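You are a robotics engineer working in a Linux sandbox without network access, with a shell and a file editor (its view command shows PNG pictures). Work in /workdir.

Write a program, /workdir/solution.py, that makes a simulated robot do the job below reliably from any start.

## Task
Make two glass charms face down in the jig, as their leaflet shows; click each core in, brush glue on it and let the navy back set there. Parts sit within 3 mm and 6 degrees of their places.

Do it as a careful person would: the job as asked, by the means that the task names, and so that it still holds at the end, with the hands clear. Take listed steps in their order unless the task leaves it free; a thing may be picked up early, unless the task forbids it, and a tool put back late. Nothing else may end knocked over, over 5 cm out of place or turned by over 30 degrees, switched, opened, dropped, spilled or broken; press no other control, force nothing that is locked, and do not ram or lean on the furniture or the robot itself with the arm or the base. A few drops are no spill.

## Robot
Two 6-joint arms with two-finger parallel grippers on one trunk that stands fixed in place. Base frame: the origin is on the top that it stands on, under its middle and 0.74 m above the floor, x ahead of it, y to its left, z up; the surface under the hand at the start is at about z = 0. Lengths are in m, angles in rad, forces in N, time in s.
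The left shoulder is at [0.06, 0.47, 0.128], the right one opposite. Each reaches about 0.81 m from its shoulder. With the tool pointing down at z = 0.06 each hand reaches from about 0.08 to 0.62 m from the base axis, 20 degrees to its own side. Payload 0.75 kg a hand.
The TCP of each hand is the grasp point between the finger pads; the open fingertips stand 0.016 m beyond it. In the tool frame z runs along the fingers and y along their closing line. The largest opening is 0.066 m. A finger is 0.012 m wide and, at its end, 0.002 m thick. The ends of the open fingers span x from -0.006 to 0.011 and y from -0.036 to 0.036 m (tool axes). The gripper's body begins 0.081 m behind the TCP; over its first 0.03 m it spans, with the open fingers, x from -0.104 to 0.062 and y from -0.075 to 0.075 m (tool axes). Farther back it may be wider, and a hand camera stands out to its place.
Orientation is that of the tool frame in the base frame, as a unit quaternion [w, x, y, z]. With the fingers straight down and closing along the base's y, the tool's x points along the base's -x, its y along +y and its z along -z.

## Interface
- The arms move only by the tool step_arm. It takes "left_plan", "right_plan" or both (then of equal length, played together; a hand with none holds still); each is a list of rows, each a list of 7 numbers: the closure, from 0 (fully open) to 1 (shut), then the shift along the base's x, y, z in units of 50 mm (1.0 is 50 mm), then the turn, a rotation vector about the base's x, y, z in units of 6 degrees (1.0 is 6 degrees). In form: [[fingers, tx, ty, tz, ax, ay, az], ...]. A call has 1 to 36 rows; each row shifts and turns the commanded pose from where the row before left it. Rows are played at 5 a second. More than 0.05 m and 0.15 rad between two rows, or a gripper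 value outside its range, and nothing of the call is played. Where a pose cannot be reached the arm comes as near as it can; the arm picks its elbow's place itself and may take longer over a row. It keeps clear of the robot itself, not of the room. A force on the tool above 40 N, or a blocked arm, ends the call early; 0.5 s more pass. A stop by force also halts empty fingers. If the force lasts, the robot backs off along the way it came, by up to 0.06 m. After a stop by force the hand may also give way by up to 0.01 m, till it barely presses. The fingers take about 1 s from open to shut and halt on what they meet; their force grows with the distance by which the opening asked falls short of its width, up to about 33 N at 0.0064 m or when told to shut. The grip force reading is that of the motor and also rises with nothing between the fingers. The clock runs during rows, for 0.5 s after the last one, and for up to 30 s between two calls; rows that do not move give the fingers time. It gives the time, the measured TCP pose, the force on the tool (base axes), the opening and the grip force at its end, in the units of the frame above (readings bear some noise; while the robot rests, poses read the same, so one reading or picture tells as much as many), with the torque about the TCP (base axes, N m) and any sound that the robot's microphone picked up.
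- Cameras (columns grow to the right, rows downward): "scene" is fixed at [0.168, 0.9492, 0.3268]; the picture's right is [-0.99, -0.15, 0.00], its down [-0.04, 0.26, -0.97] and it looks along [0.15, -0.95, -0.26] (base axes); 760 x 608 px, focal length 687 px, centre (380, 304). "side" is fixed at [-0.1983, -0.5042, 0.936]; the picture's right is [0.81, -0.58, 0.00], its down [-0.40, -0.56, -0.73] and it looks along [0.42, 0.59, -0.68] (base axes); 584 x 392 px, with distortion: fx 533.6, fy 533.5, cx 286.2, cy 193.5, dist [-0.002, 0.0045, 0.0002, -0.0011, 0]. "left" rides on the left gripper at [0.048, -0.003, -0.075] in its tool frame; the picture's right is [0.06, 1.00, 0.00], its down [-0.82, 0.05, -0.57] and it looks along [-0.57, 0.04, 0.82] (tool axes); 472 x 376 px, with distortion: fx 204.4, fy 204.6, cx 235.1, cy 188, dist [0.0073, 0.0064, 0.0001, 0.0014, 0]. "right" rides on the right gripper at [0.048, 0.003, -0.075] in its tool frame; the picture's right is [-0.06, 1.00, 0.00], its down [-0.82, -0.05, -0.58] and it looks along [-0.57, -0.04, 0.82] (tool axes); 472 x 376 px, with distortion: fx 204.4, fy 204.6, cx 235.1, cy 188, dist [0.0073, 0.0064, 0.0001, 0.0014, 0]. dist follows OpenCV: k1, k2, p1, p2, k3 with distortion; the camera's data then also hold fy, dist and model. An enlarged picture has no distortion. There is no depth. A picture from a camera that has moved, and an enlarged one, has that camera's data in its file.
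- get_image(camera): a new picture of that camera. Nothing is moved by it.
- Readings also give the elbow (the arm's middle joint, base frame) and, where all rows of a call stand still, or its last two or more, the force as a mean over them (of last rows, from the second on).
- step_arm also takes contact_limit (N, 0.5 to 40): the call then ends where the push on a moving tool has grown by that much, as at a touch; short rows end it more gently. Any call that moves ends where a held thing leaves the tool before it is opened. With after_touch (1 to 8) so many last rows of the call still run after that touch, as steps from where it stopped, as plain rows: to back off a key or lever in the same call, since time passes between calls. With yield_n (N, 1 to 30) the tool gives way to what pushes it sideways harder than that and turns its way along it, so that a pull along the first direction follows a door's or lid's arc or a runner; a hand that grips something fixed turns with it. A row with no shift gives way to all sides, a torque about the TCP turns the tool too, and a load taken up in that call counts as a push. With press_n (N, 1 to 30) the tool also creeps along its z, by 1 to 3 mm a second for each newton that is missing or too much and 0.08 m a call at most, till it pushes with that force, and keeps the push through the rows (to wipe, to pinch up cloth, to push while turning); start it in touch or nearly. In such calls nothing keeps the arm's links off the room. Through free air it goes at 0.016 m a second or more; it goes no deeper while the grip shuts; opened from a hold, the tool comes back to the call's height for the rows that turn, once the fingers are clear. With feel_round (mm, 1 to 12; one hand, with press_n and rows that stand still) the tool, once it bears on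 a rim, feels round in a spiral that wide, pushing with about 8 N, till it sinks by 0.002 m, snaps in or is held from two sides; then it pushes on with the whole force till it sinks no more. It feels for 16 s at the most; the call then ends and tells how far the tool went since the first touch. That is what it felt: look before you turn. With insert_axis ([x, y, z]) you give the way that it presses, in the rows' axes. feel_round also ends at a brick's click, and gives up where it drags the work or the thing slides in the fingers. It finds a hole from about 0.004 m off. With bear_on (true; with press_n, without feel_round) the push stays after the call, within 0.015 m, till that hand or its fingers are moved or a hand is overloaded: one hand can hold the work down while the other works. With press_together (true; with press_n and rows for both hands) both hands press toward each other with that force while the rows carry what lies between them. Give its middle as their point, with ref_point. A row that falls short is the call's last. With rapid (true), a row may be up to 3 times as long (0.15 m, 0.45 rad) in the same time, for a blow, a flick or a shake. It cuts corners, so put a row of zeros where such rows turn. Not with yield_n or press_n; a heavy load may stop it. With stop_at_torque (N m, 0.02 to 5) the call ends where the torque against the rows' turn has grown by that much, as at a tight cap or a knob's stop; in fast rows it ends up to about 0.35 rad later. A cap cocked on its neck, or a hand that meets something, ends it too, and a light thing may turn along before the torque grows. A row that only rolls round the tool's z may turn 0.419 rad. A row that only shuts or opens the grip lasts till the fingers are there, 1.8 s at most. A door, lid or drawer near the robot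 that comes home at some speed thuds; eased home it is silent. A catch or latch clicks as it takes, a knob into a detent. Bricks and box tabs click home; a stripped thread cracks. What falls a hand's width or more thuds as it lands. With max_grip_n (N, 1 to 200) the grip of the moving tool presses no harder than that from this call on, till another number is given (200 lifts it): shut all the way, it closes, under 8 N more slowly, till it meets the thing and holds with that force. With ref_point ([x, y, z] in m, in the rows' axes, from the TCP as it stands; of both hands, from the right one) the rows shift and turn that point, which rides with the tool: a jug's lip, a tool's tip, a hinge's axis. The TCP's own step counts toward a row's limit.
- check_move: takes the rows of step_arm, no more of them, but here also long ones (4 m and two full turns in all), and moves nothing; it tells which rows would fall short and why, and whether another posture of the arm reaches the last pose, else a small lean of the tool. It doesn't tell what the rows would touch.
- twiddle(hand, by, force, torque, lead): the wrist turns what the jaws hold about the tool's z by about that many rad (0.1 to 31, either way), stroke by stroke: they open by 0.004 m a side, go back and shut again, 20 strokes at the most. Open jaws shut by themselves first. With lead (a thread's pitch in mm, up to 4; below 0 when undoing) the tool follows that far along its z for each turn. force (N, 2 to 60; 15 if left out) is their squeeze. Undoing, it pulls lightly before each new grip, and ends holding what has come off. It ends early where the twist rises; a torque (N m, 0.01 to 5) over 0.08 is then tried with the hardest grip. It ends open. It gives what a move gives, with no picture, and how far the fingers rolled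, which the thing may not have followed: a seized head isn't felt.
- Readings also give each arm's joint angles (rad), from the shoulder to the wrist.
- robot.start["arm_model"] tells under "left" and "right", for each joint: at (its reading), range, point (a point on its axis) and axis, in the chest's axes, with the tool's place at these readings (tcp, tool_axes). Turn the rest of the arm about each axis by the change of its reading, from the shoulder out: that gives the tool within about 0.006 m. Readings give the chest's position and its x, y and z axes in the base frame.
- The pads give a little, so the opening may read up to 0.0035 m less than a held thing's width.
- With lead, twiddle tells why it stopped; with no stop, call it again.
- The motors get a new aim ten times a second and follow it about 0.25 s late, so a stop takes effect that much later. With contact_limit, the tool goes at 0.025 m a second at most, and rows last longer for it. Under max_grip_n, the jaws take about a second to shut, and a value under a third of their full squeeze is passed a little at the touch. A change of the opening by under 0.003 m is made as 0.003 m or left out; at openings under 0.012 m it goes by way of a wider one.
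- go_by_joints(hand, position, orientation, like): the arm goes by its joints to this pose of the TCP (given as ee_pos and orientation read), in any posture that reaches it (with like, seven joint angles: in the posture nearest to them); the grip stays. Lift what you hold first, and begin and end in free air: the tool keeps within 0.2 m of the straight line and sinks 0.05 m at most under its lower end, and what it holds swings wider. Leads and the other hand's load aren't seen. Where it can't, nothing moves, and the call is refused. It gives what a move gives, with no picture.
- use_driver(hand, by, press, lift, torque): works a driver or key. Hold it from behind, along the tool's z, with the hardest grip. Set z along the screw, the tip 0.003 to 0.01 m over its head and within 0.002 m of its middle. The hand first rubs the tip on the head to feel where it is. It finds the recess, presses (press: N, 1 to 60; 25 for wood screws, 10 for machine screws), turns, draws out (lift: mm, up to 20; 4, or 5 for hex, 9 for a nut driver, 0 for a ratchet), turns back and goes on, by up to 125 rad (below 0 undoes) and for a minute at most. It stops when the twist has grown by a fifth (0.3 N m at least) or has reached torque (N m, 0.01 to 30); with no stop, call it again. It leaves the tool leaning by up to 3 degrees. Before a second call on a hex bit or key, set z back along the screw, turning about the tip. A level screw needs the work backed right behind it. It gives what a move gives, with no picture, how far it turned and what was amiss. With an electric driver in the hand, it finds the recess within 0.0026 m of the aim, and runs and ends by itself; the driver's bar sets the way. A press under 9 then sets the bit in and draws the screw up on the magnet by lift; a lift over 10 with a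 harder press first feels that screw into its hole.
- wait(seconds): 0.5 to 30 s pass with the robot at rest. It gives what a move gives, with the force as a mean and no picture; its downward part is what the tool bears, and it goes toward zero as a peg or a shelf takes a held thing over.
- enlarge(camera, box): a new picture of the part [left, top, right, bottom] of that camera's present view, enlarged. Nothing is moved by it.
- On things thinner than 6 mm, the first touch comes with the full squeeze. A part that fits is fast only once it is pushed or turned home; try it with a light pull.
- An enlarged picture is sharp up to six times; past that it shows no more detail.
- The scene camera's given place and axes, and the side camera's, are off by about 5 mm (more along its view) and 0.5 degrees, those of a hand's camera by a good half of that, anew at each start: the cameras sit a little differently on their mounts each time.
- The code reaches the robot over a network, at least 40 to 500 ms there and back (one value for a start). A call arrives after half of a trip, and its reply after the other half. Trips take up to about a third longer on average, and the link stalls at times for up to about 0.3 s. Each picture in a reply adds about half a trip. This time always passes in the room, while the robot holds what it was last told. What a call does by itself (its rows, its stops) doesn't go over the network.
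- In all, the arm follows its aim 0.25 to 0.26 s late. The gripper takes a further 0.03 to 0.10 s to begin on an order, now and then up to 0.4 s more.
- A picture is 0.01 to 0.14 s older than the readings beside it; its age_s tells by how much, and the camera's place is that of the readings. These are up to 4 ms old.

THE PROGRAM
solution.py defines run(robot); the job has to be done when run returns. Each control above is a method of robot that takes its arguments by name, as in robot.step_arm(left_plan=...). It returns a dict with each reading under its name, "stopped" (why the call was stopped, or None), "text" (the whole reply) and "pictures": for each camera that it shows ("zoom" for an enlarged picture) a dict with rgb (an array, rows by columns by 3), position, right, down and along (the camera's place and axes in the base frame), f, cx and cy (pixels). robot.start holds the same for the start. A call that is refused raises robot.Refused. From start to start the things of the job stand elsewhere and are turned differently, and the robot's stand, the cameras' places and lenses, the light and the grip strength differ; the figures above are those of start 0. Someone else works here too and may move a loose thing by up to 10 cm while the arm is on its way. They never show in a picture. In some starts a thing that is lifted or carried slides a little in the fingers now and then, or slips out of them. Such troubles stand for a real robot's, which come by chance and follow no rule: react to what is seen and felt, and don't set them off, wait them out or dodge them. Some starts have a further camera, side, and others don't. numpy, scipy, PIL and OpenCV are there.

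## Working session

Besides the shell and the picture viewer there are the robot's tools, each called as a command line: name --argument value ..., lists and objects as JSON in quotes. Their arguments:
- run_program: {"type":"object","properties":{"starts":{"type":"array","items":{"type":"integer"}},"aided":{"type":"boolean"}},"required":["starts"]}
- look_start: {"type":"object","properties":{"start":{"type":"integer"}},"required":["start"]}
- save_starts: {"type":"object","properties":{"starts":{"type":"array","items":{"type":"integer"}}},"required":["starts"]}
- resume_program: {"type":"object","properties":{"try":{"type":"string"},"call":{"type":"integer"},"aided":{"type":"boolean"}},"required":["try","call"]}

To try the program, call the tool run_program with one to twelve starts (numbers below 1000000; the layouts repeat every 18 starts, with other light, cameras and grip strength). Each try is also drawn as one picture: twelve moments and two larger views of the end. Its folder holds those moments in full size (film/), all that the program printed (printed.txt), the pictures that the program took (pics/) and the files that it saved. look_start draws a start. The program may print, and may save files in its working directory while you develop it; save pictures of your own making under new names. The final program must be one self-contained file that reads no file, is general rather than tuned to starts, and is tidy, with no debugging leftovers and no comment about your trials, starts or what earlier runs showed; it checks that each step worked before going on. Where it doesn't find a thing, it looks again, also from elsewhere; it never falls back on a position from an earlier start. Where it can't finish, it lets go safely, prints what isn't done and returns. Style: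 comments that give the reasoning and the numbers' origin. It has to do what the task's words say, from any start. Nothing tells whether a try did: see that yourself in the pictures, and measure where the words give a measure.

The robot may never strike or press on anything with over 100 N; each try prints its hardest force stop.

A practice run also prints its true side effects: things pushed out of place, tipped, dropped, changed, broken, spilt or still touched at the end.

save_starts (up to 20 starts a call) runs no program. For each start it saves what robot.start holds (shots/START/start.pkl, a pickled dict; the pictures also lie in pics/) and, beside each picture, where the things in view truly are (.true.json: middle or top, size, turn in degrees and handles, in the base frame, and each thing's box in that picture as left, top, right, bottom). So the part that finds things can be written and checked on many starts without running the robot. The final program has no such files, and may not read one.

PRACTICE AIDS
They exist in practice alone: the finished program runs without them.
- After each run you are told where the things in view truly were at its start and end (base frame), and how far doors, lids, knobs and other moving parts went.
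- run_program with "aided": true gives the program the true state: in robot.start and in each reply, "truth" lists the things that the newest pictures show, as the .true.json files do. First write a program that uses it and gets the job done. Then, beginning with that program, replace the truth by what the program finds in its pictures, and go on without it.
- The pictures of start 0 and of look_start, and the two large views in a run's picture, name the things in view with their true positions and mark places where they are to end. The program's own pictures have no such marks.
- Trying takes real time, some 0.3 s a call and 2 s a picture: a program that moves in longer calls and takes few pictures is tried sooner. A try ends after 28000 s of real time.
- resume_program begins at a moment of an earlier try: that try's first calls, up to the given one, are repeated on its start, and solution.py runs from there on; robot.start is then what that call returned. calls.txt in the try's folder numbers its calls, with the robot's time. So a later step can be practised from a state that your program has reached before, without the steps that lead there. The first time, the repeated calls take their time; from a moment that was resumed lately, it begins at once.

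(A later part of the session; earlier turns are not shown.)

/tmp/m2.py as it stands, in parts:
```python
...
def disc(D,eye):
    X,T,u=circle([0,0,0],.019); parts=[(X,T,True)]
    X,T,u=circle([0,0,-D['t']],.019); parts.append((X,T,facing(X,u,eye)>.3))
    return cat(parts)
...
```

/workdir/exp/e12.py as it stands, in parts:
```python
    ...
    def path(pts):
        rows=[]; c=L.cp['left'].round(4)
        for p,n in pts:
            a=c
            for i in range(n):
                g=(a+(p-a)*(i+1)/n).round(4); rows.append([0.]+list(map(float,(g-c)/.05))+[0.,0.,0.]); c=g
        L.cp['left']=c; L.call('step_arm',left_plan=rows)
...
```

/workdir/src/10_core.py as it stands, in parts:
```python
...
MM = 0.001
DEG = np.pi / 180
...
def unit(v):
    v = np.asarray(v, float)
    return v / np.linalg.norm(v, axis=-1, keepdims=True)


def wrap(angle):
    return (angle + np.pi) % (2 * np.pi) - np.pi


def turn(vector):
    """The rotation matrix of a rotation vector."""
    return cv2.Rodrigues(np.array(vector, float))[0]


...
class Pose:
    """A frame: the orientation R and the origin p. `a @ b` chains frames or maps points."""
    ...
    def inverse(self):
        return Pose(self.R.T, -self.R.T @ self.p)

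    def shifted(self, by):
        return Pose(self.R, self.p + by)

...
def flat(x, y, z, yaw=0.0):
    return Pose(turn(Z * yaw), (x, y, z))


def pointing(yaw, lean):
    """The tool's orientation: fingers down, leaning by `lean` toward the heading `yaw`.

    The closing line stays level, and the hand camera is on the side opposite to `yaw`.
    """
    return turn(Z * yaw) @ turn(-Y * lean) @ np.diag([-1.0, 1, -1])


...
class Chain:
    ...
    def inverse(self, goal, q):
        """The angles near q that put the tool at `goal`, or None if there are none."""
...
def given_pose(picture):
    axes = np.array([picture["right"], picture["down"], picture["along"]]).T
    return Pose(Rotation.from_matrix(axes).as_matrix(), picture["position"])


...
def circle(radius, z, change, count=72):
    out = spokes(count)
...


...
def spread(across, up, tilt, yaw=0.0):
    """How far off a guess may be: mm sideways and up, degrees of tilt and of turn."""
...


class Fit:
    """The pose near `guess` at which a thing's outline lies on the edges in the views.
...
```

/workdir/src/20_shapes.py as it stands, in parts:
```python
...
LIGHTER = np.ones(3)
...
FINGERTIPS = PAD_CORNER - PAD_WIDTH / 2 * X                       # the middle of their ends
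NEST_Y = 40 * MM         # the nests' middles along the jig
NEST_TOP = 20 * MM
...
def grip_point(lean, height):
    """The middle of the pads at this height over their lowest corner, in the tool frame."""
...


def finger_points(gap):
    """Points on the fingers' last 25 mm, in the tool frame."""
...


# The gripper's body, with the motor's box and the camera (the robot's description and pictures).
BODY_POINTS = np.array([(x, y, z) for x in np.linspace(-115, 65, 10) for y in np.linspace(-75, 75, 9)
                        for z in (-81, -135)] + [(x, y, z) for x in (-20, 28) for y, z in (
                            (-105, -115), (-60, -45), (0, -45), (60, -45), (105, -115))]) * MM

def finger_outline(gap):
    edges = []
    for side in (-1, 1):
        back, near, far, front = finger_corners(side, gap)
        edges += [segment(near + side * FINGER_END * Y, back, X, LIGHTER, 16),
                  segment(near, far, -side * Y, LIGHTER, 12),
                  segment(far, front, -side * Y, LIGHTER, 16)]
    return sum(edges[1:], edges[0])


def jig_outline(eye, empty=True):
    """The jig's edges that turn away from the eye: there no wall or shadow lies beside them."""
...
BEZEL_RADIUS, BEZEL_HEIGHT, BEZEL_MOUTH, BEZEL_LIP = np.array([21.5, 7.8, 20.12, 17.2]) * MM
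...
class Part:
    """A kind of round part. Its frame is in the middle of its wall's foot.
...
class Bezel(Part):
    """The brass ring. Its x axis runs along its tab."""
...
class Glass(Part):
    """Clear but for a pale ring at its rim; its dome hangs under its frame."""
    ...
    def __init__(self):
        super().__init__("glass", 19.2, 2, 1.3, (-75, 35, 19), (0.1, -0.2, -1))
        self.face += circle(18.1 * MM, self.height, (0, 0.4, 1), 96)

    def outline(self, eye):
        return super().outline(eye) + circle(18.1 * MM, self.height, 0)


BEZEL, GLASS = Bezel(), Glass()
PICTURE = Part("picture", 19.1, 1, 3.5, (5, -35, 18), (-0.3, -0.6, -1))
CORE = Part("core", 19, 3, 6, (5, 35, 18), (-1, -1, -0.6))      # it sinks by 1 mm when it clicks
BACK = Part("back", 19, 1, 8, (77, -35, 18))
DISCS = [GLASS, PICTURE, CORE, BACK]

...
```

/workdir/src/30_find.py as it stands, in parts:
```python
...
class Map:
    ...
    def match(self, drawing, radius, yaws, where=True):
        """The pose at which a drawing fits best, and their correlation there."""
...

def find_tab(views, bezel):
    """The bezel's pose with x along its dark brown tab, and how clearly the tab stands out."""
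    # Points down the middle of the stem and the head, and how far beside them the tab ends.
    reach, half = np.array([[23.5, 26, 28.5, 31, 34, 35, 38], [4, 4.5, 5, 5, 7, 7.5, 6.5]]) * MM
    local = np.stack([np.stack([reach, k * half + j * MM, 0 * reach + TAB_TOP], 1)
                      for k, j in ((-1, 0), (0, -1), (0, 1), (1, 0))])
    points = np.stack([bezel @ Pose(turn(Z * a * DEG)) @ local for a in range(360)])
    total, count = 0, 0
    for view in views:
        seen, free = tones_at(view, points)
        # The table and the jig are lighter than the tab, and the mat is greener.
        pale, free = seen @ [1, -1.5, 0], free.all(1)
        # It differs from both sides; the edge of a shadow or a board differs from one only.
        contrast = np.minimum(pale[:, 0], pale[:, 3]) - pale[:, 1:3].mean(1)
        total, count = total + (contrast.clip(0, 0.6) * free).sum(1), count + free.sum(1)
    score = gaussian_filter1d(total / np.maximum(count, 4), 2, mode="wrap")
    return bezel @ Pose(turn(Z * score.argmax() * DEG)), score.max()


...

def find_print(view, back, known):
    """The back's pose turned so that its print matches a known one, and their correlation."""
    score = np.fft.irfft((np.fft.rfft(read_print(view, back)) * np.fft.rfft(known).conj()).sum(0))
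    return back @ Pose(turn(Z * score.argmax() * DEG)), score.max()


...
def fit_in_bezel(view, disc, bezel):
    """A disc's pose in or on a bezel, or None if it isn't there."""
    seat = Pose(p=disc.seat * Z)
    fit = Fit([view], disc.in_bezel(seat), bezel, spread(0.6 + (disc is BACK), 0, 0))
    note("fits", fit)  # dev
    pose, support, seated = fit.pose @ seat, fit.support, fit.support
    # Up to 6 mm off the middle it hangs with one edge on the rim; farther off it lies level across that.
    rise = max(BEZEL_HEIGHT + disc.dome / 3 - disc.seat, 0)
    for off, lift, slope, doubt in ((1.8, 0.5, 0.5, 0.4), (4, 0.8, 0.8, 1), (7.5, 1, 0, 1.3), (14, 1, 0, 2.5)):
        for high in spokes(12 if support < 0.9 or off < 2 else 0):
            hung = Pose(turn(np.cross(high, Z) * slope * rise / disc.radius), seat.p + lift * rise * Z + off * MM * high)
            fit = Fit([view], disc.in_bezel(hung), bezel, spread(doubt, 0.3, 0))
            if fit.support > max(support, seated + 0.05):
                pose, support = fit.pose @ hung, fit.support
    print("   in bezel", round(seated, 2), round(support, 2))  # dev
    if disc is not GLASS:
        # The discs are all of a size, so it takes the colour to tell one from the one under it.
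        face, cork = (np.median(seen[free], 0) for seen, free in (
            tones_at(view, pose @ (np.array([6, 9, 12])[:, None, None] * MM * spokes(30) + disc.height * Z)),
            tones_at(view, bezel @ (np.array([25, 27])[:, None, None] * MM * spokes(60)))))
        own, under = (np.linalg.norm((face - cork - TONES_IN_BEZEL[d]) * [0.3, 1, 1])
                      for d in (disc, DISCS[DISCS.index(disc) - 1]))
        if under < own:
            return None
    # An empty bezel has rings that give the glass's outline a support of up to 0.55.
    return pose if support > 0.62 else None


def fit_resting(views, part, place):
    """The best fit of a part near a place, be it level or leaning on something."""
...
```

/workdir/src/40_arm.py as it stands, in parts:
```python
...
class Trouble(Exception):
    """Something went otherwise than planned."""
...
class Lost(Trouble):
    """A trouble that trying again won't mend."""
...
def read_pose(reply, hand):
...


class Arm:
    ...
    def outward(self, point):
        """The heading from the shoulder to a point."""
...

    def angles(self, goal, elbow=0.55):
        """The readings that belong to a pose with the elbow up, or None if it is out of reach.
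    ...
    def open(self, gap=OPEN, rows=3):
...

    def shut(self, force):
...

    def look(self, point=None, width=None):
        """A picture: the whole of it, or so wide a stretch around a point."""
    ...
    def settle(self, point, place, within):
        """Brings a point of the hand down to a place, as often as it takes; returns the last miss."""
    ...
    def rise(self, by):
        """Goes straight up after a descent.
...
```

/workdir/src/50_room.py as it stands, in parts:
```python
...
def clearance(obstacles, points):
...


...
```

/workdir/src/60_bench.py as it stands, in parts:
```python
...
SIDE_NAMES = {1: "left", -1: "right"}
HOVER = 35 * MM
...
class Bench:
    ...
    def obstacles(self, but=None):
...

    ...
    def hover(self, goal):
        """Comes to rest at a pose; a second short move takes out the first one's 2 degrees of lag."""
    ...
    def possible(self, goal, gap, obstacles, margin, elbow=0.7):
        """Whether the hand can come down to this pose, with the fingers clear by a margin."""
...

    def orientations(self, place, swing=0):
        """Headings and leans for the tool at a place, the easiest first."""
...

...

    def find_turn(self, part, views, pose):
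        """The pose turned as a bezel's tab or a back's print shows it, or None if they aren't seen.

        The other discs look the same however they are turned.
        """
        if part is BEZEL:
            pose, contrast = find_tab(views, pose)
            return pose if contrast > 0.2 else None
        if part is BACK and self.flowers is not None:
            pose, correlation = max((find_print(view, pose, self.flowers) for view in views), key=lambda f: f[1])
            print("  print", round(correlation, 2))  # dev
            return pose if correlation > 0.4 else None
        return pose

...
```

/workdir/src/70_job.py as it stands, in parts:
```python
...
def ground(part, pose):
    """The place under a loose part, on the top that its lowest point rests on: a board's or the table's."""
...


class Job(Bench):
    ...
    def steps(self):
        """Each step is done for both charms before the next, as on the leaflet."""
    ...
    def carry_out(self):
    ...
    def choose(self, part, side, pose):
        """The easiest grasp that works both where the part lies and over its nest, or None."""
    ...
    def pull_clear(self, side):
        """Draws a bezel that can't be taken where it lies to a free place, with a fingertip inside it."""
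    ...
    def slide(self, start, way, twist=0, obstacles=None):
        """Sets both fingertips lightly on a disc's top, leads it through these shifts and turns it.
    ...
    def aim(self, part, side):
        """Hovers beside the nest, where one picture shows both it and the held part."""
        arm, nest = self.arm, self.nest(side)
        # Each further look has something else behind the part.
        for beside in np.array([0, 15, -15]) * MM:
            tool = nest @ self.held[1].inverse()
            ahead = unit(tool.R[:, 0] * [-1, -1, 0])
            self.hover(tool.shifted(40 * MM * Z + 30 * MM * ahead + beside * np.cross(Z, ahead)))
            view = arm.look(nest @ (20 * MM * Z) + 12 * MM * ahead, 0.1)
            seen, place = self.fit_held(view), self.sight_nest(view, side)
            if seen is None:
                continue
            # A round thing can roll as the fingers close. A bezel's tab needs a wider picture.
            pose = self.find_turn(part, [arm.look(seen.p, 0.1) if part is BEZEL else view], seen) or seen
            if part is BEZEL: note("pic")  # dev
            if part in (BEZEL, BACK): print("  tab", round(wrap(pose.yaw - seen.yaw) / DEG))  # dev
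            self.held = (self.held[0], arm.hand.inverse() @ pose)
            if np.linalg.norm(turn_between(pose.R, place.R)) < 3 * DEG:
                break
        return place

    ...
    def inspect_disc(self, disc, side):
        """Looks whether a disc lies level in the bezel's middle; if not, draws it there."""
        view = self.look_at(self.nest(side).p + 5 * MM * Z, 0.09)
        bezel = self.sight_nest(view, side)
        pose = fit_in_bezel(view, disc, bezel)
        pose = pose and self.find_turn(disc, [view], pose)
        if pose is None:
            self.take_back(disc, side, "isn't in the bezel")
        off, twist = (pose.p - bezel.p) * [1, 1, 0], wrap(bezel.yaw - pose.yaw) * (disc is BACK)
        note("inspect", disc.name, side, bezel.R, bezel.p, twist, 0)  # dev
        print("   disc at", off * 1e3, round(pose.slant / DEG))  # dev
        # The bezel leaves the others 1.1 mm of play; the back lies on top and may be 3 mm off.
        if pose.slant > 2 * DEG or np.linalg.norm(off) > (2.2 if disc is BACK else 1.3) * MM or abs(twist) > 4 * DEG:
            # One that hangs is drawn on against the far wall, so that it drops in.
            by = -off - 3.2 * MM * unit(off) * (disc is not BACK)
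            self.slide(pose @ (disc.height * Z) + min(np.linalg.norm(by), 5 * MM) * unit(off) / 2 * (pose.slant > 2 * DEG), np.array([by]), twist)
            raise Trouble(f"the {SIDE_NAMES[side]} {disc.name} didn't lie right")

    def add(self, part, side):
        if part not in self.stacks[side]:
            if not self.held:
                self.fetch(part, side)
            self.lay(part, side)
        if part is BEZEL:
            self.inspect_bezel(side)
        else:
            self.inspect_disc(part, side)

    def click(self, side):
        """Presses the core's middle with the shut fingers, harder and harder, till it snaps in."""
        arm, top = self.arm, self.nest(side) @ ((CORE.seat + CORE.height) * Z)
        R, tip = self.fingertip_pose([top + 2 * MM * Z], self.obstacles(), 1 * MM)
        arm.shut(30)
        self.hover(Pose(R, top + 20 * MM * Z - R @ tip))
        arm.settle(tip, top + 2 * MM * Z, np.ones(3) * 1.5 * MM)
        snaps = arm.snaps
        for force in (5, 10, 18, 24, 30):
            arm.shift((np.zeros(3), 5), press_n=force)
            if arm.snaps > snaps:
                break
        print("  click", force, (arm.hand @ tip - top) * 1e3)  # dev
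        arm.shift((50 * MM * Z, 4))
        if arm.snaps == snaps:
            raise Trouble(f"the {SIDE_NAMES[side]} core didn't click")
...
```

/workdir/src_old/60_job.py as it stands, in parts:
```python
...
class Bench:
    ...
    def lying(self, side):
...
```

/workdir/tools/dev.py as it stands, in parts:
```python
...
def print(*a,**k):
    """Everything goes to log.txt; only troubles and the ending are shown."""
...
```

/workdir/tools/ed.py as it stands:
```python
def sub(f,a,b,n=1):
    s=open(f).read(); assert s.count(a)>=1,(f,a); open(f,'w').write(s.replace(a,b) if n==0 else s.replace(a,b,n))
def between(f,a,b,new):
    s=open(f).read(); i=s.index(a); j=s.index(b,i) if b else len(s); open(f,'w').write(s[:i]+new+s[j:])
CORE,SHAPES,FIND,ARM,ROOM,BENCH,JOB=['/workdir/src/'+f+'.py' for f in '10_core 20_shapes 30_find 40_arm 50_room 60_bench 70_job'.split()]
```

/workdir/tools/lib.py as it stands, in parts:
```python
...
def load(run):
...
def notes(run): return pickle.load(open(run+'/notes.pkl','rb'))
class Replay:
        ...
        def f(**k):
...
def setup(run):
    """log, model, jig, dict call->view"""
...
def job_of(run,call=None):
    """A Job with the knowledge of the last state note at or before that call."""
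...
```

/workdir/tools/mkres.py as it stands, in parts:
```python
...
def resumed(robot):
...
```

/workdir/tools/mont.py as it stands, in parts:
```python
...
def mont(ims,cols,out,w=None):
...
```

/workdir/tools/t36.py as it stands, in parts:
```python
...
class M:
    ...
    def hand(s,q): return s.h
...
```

View /workdir/view/a.png

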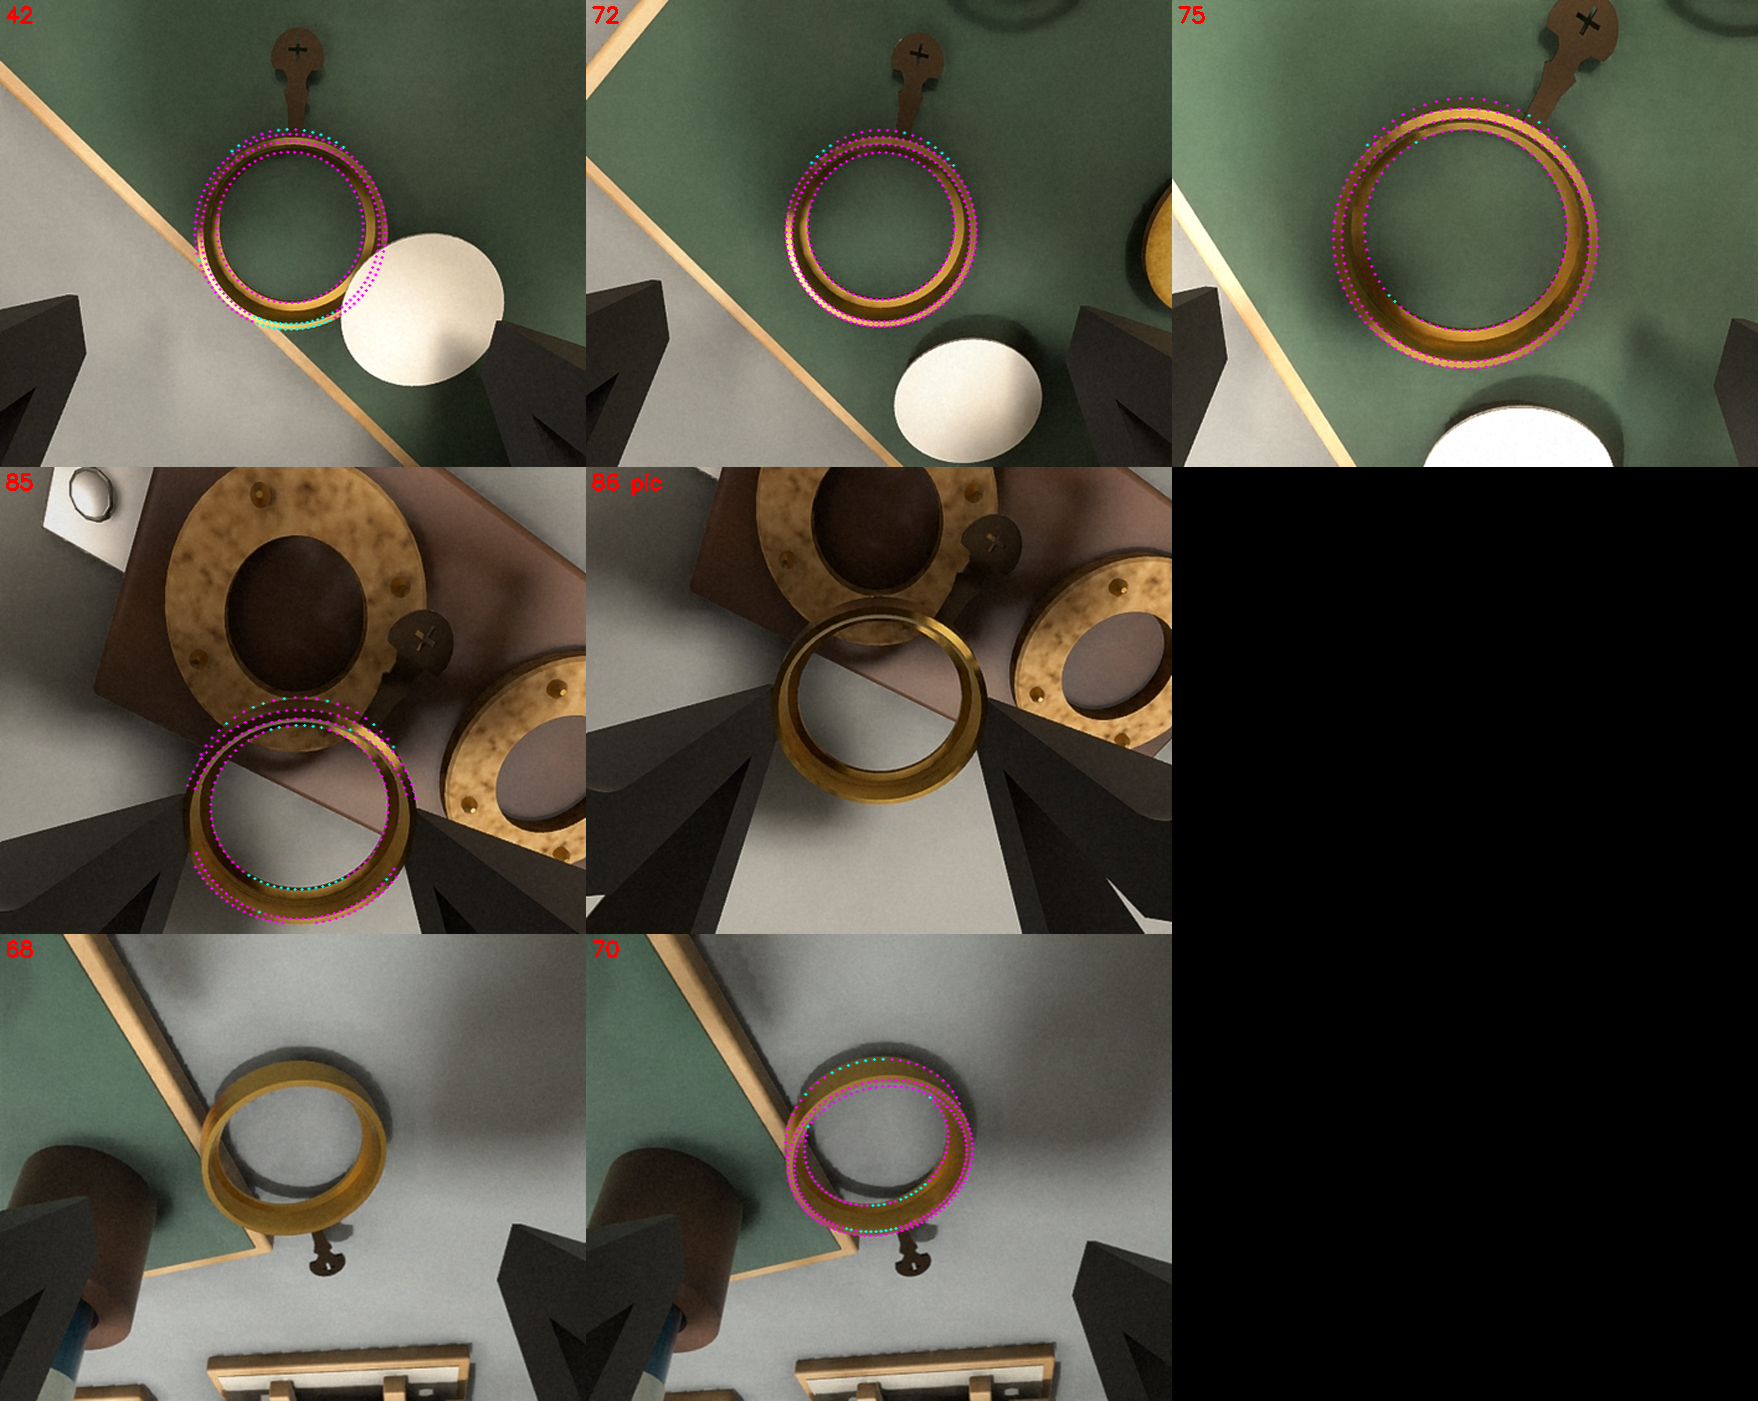

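```bash
cd /workdir && grep -h "  tab" runs/03[012]*/log.txt runs/047*/log.txt | awk '{print $3}' | sort -n | uniq -c | tr '\n' ';'; cat > /tmp/t.py <<'EOF'
import sys; sys.path.insert(0,'/workdir/tools')
from lib import *
J,log,V=job_of('047_start6',1000); J.arm.closure=0
pose=J.lying[BEZEL,-1]; print(pose.p,pose.yaw/DEG,pose.slant/DEG, J.unsure)
fit=max((fit_resting([V[i]],BEZEL,pose.p) for i in (68,70)),key=lambda f:f.support); pose=J.find_turn(BEZEL,[V[68],V[70]],fit.pose); J.lying[BEZEL,-1]=pose
print(pose.p,pose.yaw/DEG,pose.slant/DEG,pose.R[:,2])
obs=J.obstacles(but=(BEZEL,-1)); place=ground(BEZEL,pose)+4*MM*Z
for lean in range(10,56,5):
    s=''
    for yaw in range(-90,91,15):
        R=pointing(J.arm.outward(place)+yaw*DEG,lean*DEG); g=Pose(R,place-R@grip_point(lean*DEG,0)); q=J.arm.angles(g,.3); q2=J.arm.angles(g.shifted(.05*Z),.3)
        s+=' %4.0f/%3.0f/%3s/%3s'%(clearance(obs,g@finger_points(0))*1e3,clearance(obs,g@BODY_POINTS)*1e3,'-' if q is None else '%.1f'%q[2],'-' if q2 is None else '%.1f'%q2[2])
    print(lean,s)
EOF
python /tmp/t.py
```

```text
      1 -7;      1 -6;      1 -5;      1 -3;      3 -2;      4 -1;     25 0;     11 1;      5 2;      1 3;      1 4;      1 15;      1 70;[ 0.38 -0.06  0.  ] 0.0 0.0 {(<lib.Bezel object at 0x7f9c4e5e3e00>, -1)}
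[ 0.38 -0.06  0.  ] -85.12469419687032 12.342584052063044 [0.21 0.03 0.98]
10     4/ -8/  -/  -    4/ -6/  -/  -    4/ -5/  -/  -    4/ -2/  -/  -    4/ -8/0.4/  -    4/ -7/0.5/  -    4/  0/0.5/  -    4/ -8/0.5/  -    4/ -1/0.4/  -    4/-10/  -/  -    4/ -7/  -/  -    4/ -3/  -/  -    4/ -7/  -/  -
15     4/ -3/  -/  -    4/ -7/  -/  -    4/ -3/  -/  -    4/ -6/0.6/0.4    4/ -5/0.7/0.6    4/ -4/0.8/0.6    4/ -4/0.8/0.7    4/ -5/0.8/0.6    4/ -4/0.7/0.6    4/ -3/0.6/0.4    4/ -4/  -/  -    4/ -1/  -/  -    4/ -3/  -/  -
20     4/ -0/  -/  -    4/ -0/  -/  -    4/ -5/0.6/0.3    4/ -1/0.8/0.6    4/ -7/0.9/0.8    4/ -8/0.9/0.9    4/ -2/1.0/0.9    4/ -6/0.9/0.9    4/ -4/0.9/0.8    4/-10/0.8/0.6    4/ -5/0.6/0.3    4/ -2/  -/  -    4/ -8/  -/  -
25     4/  3/  -/  -    4/  3/  -/  -    4/  3/0.7/0.6    4/ -5/0.9/0.8    4/ -6/1.0/0.9    4/ -3/1.1/1.0    4/ -3/1.1/1.0    4/ -8/1.1/1.0    4/ -2/1.0/0.9    4/ -7/0.9/0.8    4/ -7/0.7/0.6    4/ -2/  -/  -    4/ -4/  -/  -
30     4/ 12/  -/  -    4/  6/  -/  -    4/  6/0.8/0.7    4/  1/1.0/0.9    4/ -4/1.1/1.1    4/ -8/1.2/1.2    4/ -3/1.2/1.2    4/ -4/1.2/1.2    4/ -5/1.1/1.1    4/ -6/1.0/0.9    4/ -4/0.8/0.7    4/ -1/  -/  -    4/ -7/  -/  -
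35     4/  6/  -/  -    4/  7/  -/  -    4/  8/0.9/0.8    4/  8/1.1/1.0    4/ -4/1.2/1.2    4/ -5/1.3/1.3    4/ -4/1.4/1.3    4/ -8/1.3/1.3    4/ -1/1.2/1.2    4/-10/1.1/1.0    4/ -7/0.9/0.8    4/ -3/  -/  -    4/ -7/  -/  -
40     4/ -5/  -/  -    4/ -0/  -/  -    4/  9/0.9/0.8    4/  8/1.2/1.1    4/  6/1.3/1.3    4/ -5/1.4/1.4    4/ -2/1.4/1.4    4/ -5/1.4/1.4    4/ -5/1.3/1.3    4/ -5/1.2/1.1    4/ -7/0.9/0.8    4/ -7/  -/  -    4/ -6/  -/  -
45     4/-16/  -/  -    4/ -9/  -/  -    4/  3/1.0/0.9    4/ 15/1.2/1.2    4/  8/1.4/1.4    4/  2/1.5/1.5    4/ -4/  -/1.5    4/ -7/1.5/1.5    4/ -3/1.4/1.4    4/-11/1.2/1.2    4/-12/1.0/0.9    4/ -9/  -/  -    4/ -7/  -/  -
50     4/-27/  -/  -    4/-19/  -/  -    4/ -3/1.0/1.0    4/ 10/1.3/1.2    4/ 10/1.5/1.4    4/  7/1.6/1.5    4/  1/  -/  -    4/ -8/1.6/1.5    4/ -5/1.5/1.4    4/ -7/1.3/1.2    4/-12/1.0/1.0    4/ -8/  -/  -    4/ -7/  -/  -
55     4/-37/  -/  -    4/-29/  -/  -    4/-11/1.0/1.0    4/  5/1.3/1.3    4/  5/1.5/1.5    4/  6/1.6/1.6    4/ -5/  -/  -    4/ -3/1.6/1.6    4/ -5/1.5/1.5    4/ -8/1.3/1.3    4/-10/1.0/1.0    4/ -7/  -/  -    4/ -7/  -/  -
```

```bash
cd /workdir && ls runs/047_start6/film | head -20; python - <<'EOF'
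import sys; sys.path.insert(0,'tools')
from lib import *
import json
ims=[]
for s in (0,3,5,9):
  st=pickle.load(open(f'shots/{s}/start.pkl','rb'))
  for cam in ('scene','side'):
    if cam not in st['pictures']: continue
    p=st['pictures'][cam]; c=given_pose(p); h=read_pose(st,'left')
    P=lambda pts:np.array([p['cx'],p['cy']])+p['f']*((h@pts-c.p)@c.R)[...,:2]/((h@pts-c.p)@c.R)[...,2:]
    u=P(np.array([-.02,0,-.07])); k=3.5; w=int(p['f']*.16/np.linalg.norm(h.p-c.p))
    im=cv2.copyMakeBorder(np.asarray(p['rgb'])[:,:,::-1],400,400,400,400,0); x,y=(u+400).astype(int); k=290/w
    im=cv2.resize(im[y-w:y+w,x-w:x+w],None,fx=k,fy=k,interpolation=cv2.INTER_CUBIC)
    for q in P(BODY_POINTS): cv2.circle(im,tuple(((q+400-[x-w,y-w])*k).astype(int).tolist()),1,(0,0,255),-1)
    ims.append(cv2.resize(im,(580,580)))
mont(ims[:6],3,'view/a.png')
EOF
```

```text
00_0s.png
01_11s.png
02_28s.png
03_40s.png
04_53s.png
05_71s.png
06_77s.png
07_89s.png
08_100s.png
09_118s.png
10_133s.png
11_169s.png
```

View /workdir/view/a.png

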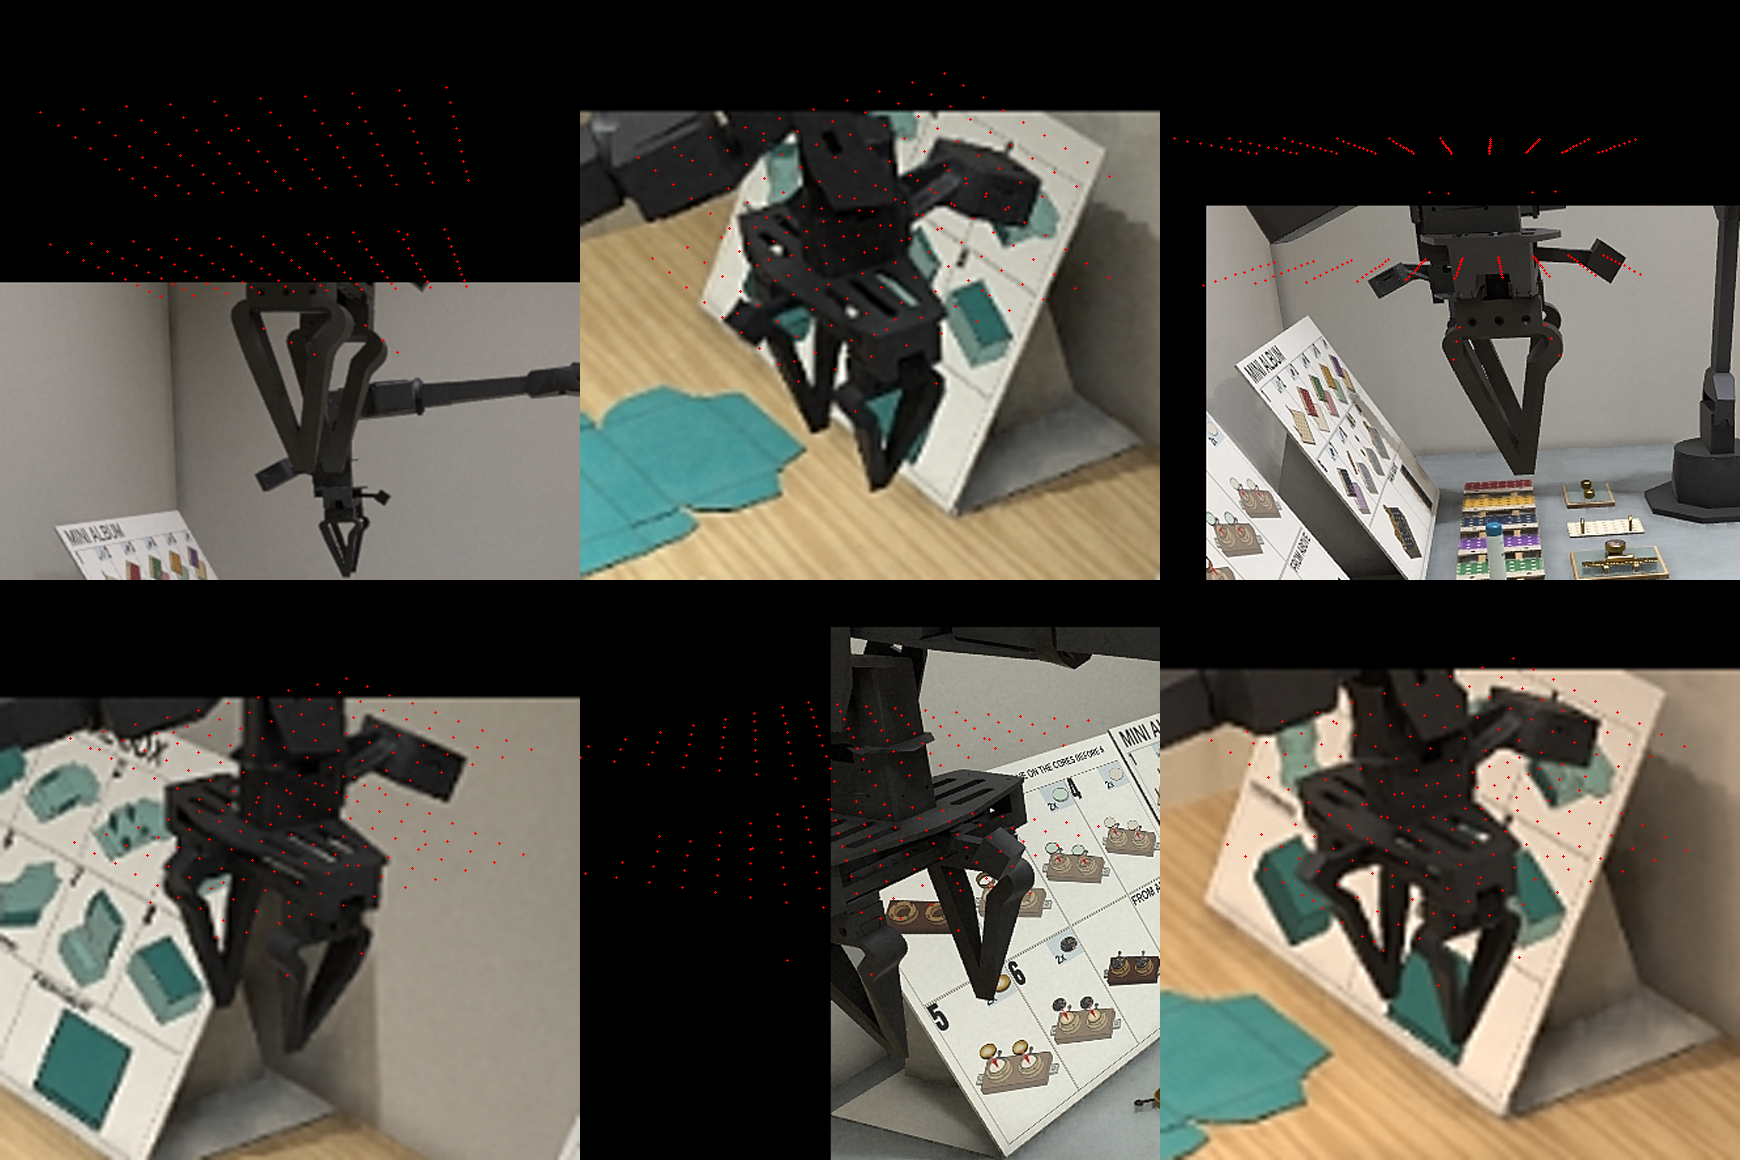

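```bash
cd /workdir && rm -rf src_bak2 && cp -r src src_bak2 && cat > /tmp/e.py <<'EOF'
from ed import *
between(SHAPES,"# The gripper's body,","\n\ndef finger_outline",'''# The gripper's body (from the robot's description and pictures): the fingers' roots, the rail
# that they run on and, across that, the two camera brackets.
BODY_POINTS = np.array(
    [(x, y, -45) for x in (-20, 28) for y in np.linspace(-60, 60, 7)]
    + [(x, y, z) for x in np.linspace(-34, 36, 4) for y in np.linspace(-75, 75, 9) for z in (-81, -108, -135)]
    + [(x, y, -115) for x in (-20, 28) for y in (-105, 105)]
    + [(x, y, z) for x in (-115, -95, -75, -55, 50, 65) for y in (-32, 0, 32) for z in (-81, -108, -135)]) * MM
''')
sub(SHAPES,'''super().__init__("glass", 19.2, 2, 1.3, (-75, 35, 19), (0.1, -0.2, -1))
        self.face += circle(18.1 * MM, self.height, (0, 0.4, 1), 96)''','''super().__init__("glass", 19, 2, 1.3, (-75, 35, 19), (0.1, -0.2, -1))
        self.face += circle(17.9 * MM, self.height, (0, 0.4, 1), 96)''')
sub(SHAPES,'''circle(18.1 * MM, self.height, 0)


BEZEL, GLASS = Bezel(), Glass()
PICTURE = Part("picture", 19.1,''','''circle(17.9 * MM, self.height, 0)


class Back(Part):
    """Its sharpest edge is where the navy print ends, just inside the pale cut edge."""

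    def __init__(self):
        super().__init__("back", 19, 1, 8, (77, -35, 18))
        self.face = circle(18.75 * MM, self.height, LIGHTER, 96)

    def outline(self, eye):
        return self.face


BEZEL, GLASS, BACK = Bezel(), Glass(), Back()
PICTURE = Part("picture", 19,''')
sub(SHAPES,'''BACK = Part("back", 19, 1, 8, (77, -35, 18))\n''','')
sub(SHAPES,'Part("core", 19, 3,','Part("core", 18.9, 3,')
sub(FIND,'''            if fit.support > max(support, seated + 0.05):
                pose, support = fit.pose @ hung, fit.support''','''            on_rim = (bezel.inverse() @ fit.pose @ hung).p @ high > BEZEL_MOUTH - disc.radius
            if on_rim and fit.support > max(support, seated + 0.05):
                pose, support = fit.pose @ hung, fit.support''')
EOF
PYTHONPATH=tools python /tmp/e.py; cat > tools/t37.py <<'EOF'
# re-fits the logged sight and inspection pictures
from lib import *
import re,lib
lib.note=lambda *a:None
out=[]; lib.print=lambda *a:out.append(a)
parts={p.name:p for p in DISCS}; TN={'glass':'glass','picture':'pictu','core':'inked','back':'navy '}
for run in sys.argv[1:]:
    run=run.replace('runs/',''); log,m,jig,V=setup(run); cur=None; S={}; print(run)
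    SS=[n[1] for n in notes('runs/'+run) if isinstance(n[0],str) and n[0]=='state']
    for line in open(f'runs/{run}/log.txt'):
        a=re.match(r' *(\d+) (glass|picture|core|back) (-?1) \[',line)
        if a:
            i,cur,side=int(a[1]),parts[a[2]],int(a[3]); s=[s for s in SS if s['call']<=i][-1]; R,p=s['lying'].get((cur.name,side),(None,None))
            if R: f=Fit([V[i]],cur.outline,Pose(np.array(R),p),spread(2.5,.7,.7)); S.setdefault(cur.name,[]).append('s%.2f'%f.support)
        a=re.match(r' *(\d+) +in bezel',line)
        if a and cur:
            i=int(a[1]); v=V[i]; j=Fit([v],lambda e:jig_outline(e,False),jig,spread(.8,.6,0)); b=Fit([v],rim_outline,j.pose@flat(0,side*NEST_Y,NEST_TOP),spread(.6,0,0)).pose
            p=fit_in_bezel(v,cur,b); T=[t for t in log[i][2].get('truth',[]) if t['name'][:5]==TN[cur.name] and np.hypot(*(t['centre']-b.p)[:2])<.03]
            S.setdefault(cur.name,[]).append('[%d %.2f/%.2f %s true %s]'%(i,*out[-1][1:3],None if p is None else '%.1fmm %d°'%(np.linalg.norm((p.p-b.p)[:2])*1e3,p.slant/DEG),T and '%d°'%T[0]['tilt']))
    for k,v in S.items(): print('  ',k,*v)
EOF
python tools/t37.py runs/047_start{1,4,7,10,11,12}
```

```text
047_start1
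   glass s0.90 [127 0.76/0.76 0.6mm 0° true 0°] s1.00 [157 0.83/0.83 0.7mm 0° true 0°]
   picture s1.00 [219 0.93/0.93 0.4mm 0° true 0°] s1.00 [243 0.97/0.97 0.2mm 0° true 0°]
   core s0.94 [265 0.90/0.90 0.2mm 0° true 0°] s0.97 [299 1.00/1.00 0.3mm 0° true 0°]
   back s0.84 [411 0.88/0.88 0.7mm 0° true 0°] s0.84 [437 0.86/0.86 1.3mm 0° true 0°]
047_start4
   glass s0.88 [123 0.89/0.89 0.1mm 0° true 0°] s0.98 [149 0.80/0.80 0.3mm 0° true 0°]
   picture s1.00 [173 0.90/0.90 0.3mm 0° true 0°] s1.00 [194 1.00/1.00 0.3mm 0° true 0°]
   core s0.97 [219 0.96/0.96 0.1mm 0° true 0°] s0.96 [250 0.98/0.98 0.4mm 0° true 0°]
   back s0.96 [363 0.92/0.92 0.9mm 0° true 0°] s0.92 [390 0.97/0.97 2.2mm 0° true 0°] [405 0.94/0.94 2.2mm 0° true 0°]
047_start7
   glass s0.86 [156 0.71/0.71 0.3mm 0° true 0°] s0.92 [178 0.38/0.72 1.7mm 12° true 11°] [192 0.35/0.67 1.9mm 12° true 12°]
047_start10
   glass s0.84 [207 0.72/0.72 0.3mm 0° true 0°] s1.00 [234 0.77/0.77 0.1mm 0° true 0°]
   picture s1.00 [257 0.95/0.95 0.2mm 0° true 0°] s1.00 [289 0.97/0.97 0.4mm 0° true 0°]
   core s0.99 [310 0.99/0.99 0.1mm 0° true 0°] s0.97 [342 0.99/0.99 0.2mm 0° true 0°] [357 0.97/0.97 0.4mm 0° true 0°]
   back s0.91 [464 0.89/0.89 0.5mm 0° true 0°] s0.89 [491 0.92/0.92 1.8mm 0° true 0°]
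047_start11
   glass s0.93 [115 0.74/0.74 0.4mm 0° true 0°] s0.99 [140 0.76/0.76 0.4mm 0° true 0°]
   picture s1.00 [156 0.96/0.96 None true 27°] s0.46 [183 0.97/0.97 0.3mm 0° true 0°] s1.00 [207 1.00/1.00 0.3mm 0° true 0°]
   core s0.92 [232 0.94/0.94 0.1mm 0° true 0°] s0.96 [267 0.92/0.92 0.3mm 0° true 0°] [281 0.97/0.97 0.3mm 0° true 0°]
   back s0.96 [388 0.91/0.91 0.2mm 0° true 0°] s0.90 [410 0.92/0.92 0.7mm 0° true 0°]
047_start12
   glass s0.94 [114 0.81/0.81 0.5mm 0° true 0°] s1.00 [137 0.63/0.63 0.3mm 0° true 0°]
   picture s1.00 [162 0.94/0.94 0.4mm 0° true 0°] s1.00 [185 0.91/0.91 0.5mm 0° true 0°]
   core s0.97 [206 0.96/0.96 0.1mm 0° true 0°] s0.97 [239 0.98/0.98 0.3mm 0° true 0°]
   back s0.95 [345 0.91/0.91 0.9mm 0° true 0°] s0.95 [373 0.94/0.94 0.8mm 0° true 0°]
```

```bash
cd /workdir && cat > /tmp/e.py <<'EOF'
from ed import *
sub(SHAPES,'''(-75, 35, 19), (0.1, -0.2, -1))
        self.face += circle(17.9 * MM, self.height, (0, 0.4, 1), 96)''','''(-75, 35, 19))
        # Against the brass the ring looks 0.2 mm wider than it does in the open.
        self.face = circle(19.2 * MM, self.height, (0.1, -0.2, -1), 96) + circle(18.1 * MM, self.height, (0, 0.4, 1), 96)''')
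between(JOB,'''        # The bezel leaves the others 1.1 mm of play;''','''    def add(self''','''        # The bezel leaves the others 1.1 mm of play; the back lies on top and may be 3 mm off.
        if pose.slant < 2 * DEG and np.linalg.norm(off) < (2.5 if disc is BACK else 1.5) * MM and abs(twist) < 4.5 * DEG:
            return
        if disc is GLASS:
            self.push_glass_in(bezel, off)
        else:
            # One that hangs is drawn on against the far wall, so that it drops in.
            by = -off - 3.2 * MM * unit(off) * (disc is not BACK)
            touch = pose @ (disc.height * Z) + min(np.linalg.norm(by), 5 * MM) * unit(off) / 2 * (pose.slant > 2 * DEG)
            self.slide(touch, np.array([by]), twist)
        raise Trouble(f"the {SIDE_NAMES[side]} {disc.name} didn't lie right")

    def push_glass_in(self, bezel, off):
        """A hanging glass is too smooth to be drawn in, so a closing finger pushes its raised edge."""
        arm, place = self.arm, bezel @ ((BEZEL_HEIGHT + 1 * MM) * Z)
        gap, obstacles = min(2 * (GLASS.radius + np.linalg.norm(off) + 4 * MM), arm.OPEN), self.obstacles()
        for yaw, lean in self.orientations(place):
            R = pointing(yaw, lean)
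            tip = grip_point(lean, 0) if lean else FINGERTIPS
            goal = Pose(R, place - R @ tip)
            if abs(R[:, 1] @ unit(off)) > np.cos(15 * DEG) and self.possible(goal, gap, obstacles, 0.3 * MM):
                break
        else:
            raise Lost("there is no room to push the glass in")
        arm.open(gap, 2)
        self.hover(goal.shifted(HOVER * Z))
        arm.settle(tip, place, np.array([0.7, 0.7, 0.4]) * MM)
        arm.shut(6)
        arm.open(gap, 1)
        arm.rise(HOVER)

''')
sub(FIND,'''def find_tab(views, bezel):
    """The bezel's pose with x along its dark brown tab, and how clearly the tab stands out."""''','''def likeliest_turn(pose, score, within):
    """The pose turned by the degree that scores best within so many either way, and that score."""
    score = np.where(np.abs((np.arange(360) + 180) % 360 - 180) <= within, score, -1)
    return pose @ Pose(turn(Z * score.argmax() * DEG)), score.max()


def find_tab(views, bezel, within):
    """The bezel's pose with x along its dark brown tab, and how clearly the tab stands out."""''')
sub(FIND,'''    score = gaussian_filter1d(total / np.maximum(count, 4), 2, mode="wrap")
    return bezel @ Pose(turn(Z * score.argmax() * DEG)), score.max()''','''    return likeliest_turn(bezel, gaussian_filter1d(total / np.maximum(count, 4), 2, mode="wrap"), within)''')
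sub(FIND,'def find_print(view, back, known):','def find_print(view, back, known, within):')
sub(FIND,'''    return back @ Pose(turn(Z * score.argmax() * DEG)), score.max()''','''    return likeliest_turn(back, score, within)''')
sub(BENCH,'def find_turn(self, part, views, pose):','def find_turn(self, part, views, pose, within=180):')
sub(BENCH,'find_tab(views, pose)','find_tab(views, pose, within)')
sub(BENCH,'find_print(view, pose, self.flowers)','find_print(view, pose, self.flowers, within)')
sub(JOB,'''            # A round thing can roll as the fingers close. A bezel's tab needs a wider picture.
            pose = self.find_turn(part, [arm.look(seen.p, 0.1) if part is BEZEL else view], seen) or seen
''','''            # A round thing can roll a little as the fingers close. A bezel's tab needs a wider picture.
            pose = self.find_turn(part, [arm.look(seen.p, 0.1) if part is BEZEL else view], seen, 20)
            if pose is None or arm.angles(nest @ pose.inverse() @ arm.hand) is None:
                pose = seen
''')
EOF
PYTHONPATH=tools python /tmp/e.py; cat > /tmp/t.py <<'EOF'
import sys; sys.path.insert(0,'/workdir/tools')
from lib import *
import re
for run in sorted(glob.glob('runs/047*')+glob.glob('runs/032*')):
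    run=run[5:]; log,m,jig,V=setup(run); s=run
    for n in notes('runs/'+run):
        if isinstance(n[1],str) and n[1]=='pic' and n[0]-1 in V:
            i=n[0]; T=[t for t in log[i][2]['truth'] if 'bezel' in t['name'] and t['centre'][2]>.05]
            if not T: continue
            t=T[0]; yaw=(t['yaw']+90)*DEG; v=V[i]; g=flat(*(np.array(t['centre'])-flat(0,0,0,yaw)@np.array([.0095,0,.004])),yaw)
            f=Fit([v],BEZEL.outline,g,spread(2,1,2)); p,c=find_tab([v],f.pose,20); p2,c2=find_tab([v],f.pose,180)
            s+='  [%d err %d c%.2f | %d c%.2f]'%(i,round(wrap(p.yaw-yaw)/DEG),c,round(wrap(p2.yaw-yaw)/DEG),c2)
    print(s)
J,log,V=job_of('047_start6',1000); J.arm.closure=0
pose=J.lying[BEZEL,-1]
fit=max((fit_resting([V[i]],BEZEL,pose.p) for i in (68,70)),key=lambda f:f.support); pose=J.find_turn(BEZEL,[V[68],V[70]],fit.pose); J.lying[BEZEL,-1]=pose
g=J.choose(BEZEL,-1,pose); print(g and ((pose@g.tool).slant/DEG,g.gap))
try: J.pull_clear(-1)
except Exception as e: print(repr(e))
EOF
python /tmp/t.py; cat > exp/rest.py <<'EOF'
def experiment(robot):
    J=resumed(robot); steps=J.steps()[1:]
    first=next(i for i,s in enumerate(steps) if s[0]==FIRST); J.steps=lambda:steps[first:first+COUNT]
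    if J.arm.hand.p[2]<.06: J.arm.rise(HOVER)
    J.carry_out()
EOF
echo 'FIRST,COUNT="laying the right glass",1' > exp/_p.py; python tools/mkres.py 047_start7 189 exp/_p.py exp/rest.py
```

```text
032_start1  [60 err 0 c0.59 | 0 c0.59]  [64 err 0 c0.59 | 0 c0.59]
032_start10
032_start11  [57 err -5 c0.34 | -5 c0.34]  [85 err -5 c0.34 | -5 c0.34]
032_start12  [56 err 1 c0.59 | 1 c0.59]
032_start17  [60 err 4 c0.33 | 174 c0.34]  [89 err 6 c0.34 | 6 c0.34]
032_start4  [55 err 0 c0.59 | 0 c0.59]  [86 err 0 c0.59 | 0 c0.59]
032_start6  [58 err -1 c0.59 | -1 c0.59]
032_start7  [57 err -1 c0.59 | -1 c0.59]
047_start1  [56 err -1 c0.59 | -1 c0.59]  [60 err 0 c0.59 | 0 c0.59]  [92 err 0 c0.59 | 0 c0.59]
047_start10  [74 err 2 c0.24 | 2 c0.24]  [100 err -2 c0.59 | -2 c0.59]  [175 err -5 c0.59 | -5 c0.59]
047_start11  [56 err -3 c0.34 | -3 c0.34]  [84 err -6 c0.34 | -6 c0.34]
047_start12  [56 err 1 c0.59 | 1 c0.59]  [82 err 8 c0.42 | 8 c0.42]
047_start16  [86 err -4 c0.21 | 73 c0.34]
047_start4  [56 err 0 c0.59 | 0 c0.59]  [89 err 0 c0.59 | 0 c0.59]
047_start6  [56 err -1 c0.59 | -1 c0.59]
047_start7  [58 err 0 c0.59 | 0 c0.59]  [124 err 0 c0.59 | 0 c0.59]
None
Lost("the right bezel can't be reached")
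built
states at [39, 39, 66, 134, 156, 189, 192]
resume at call 189 {1: 2, -1: 2}
```

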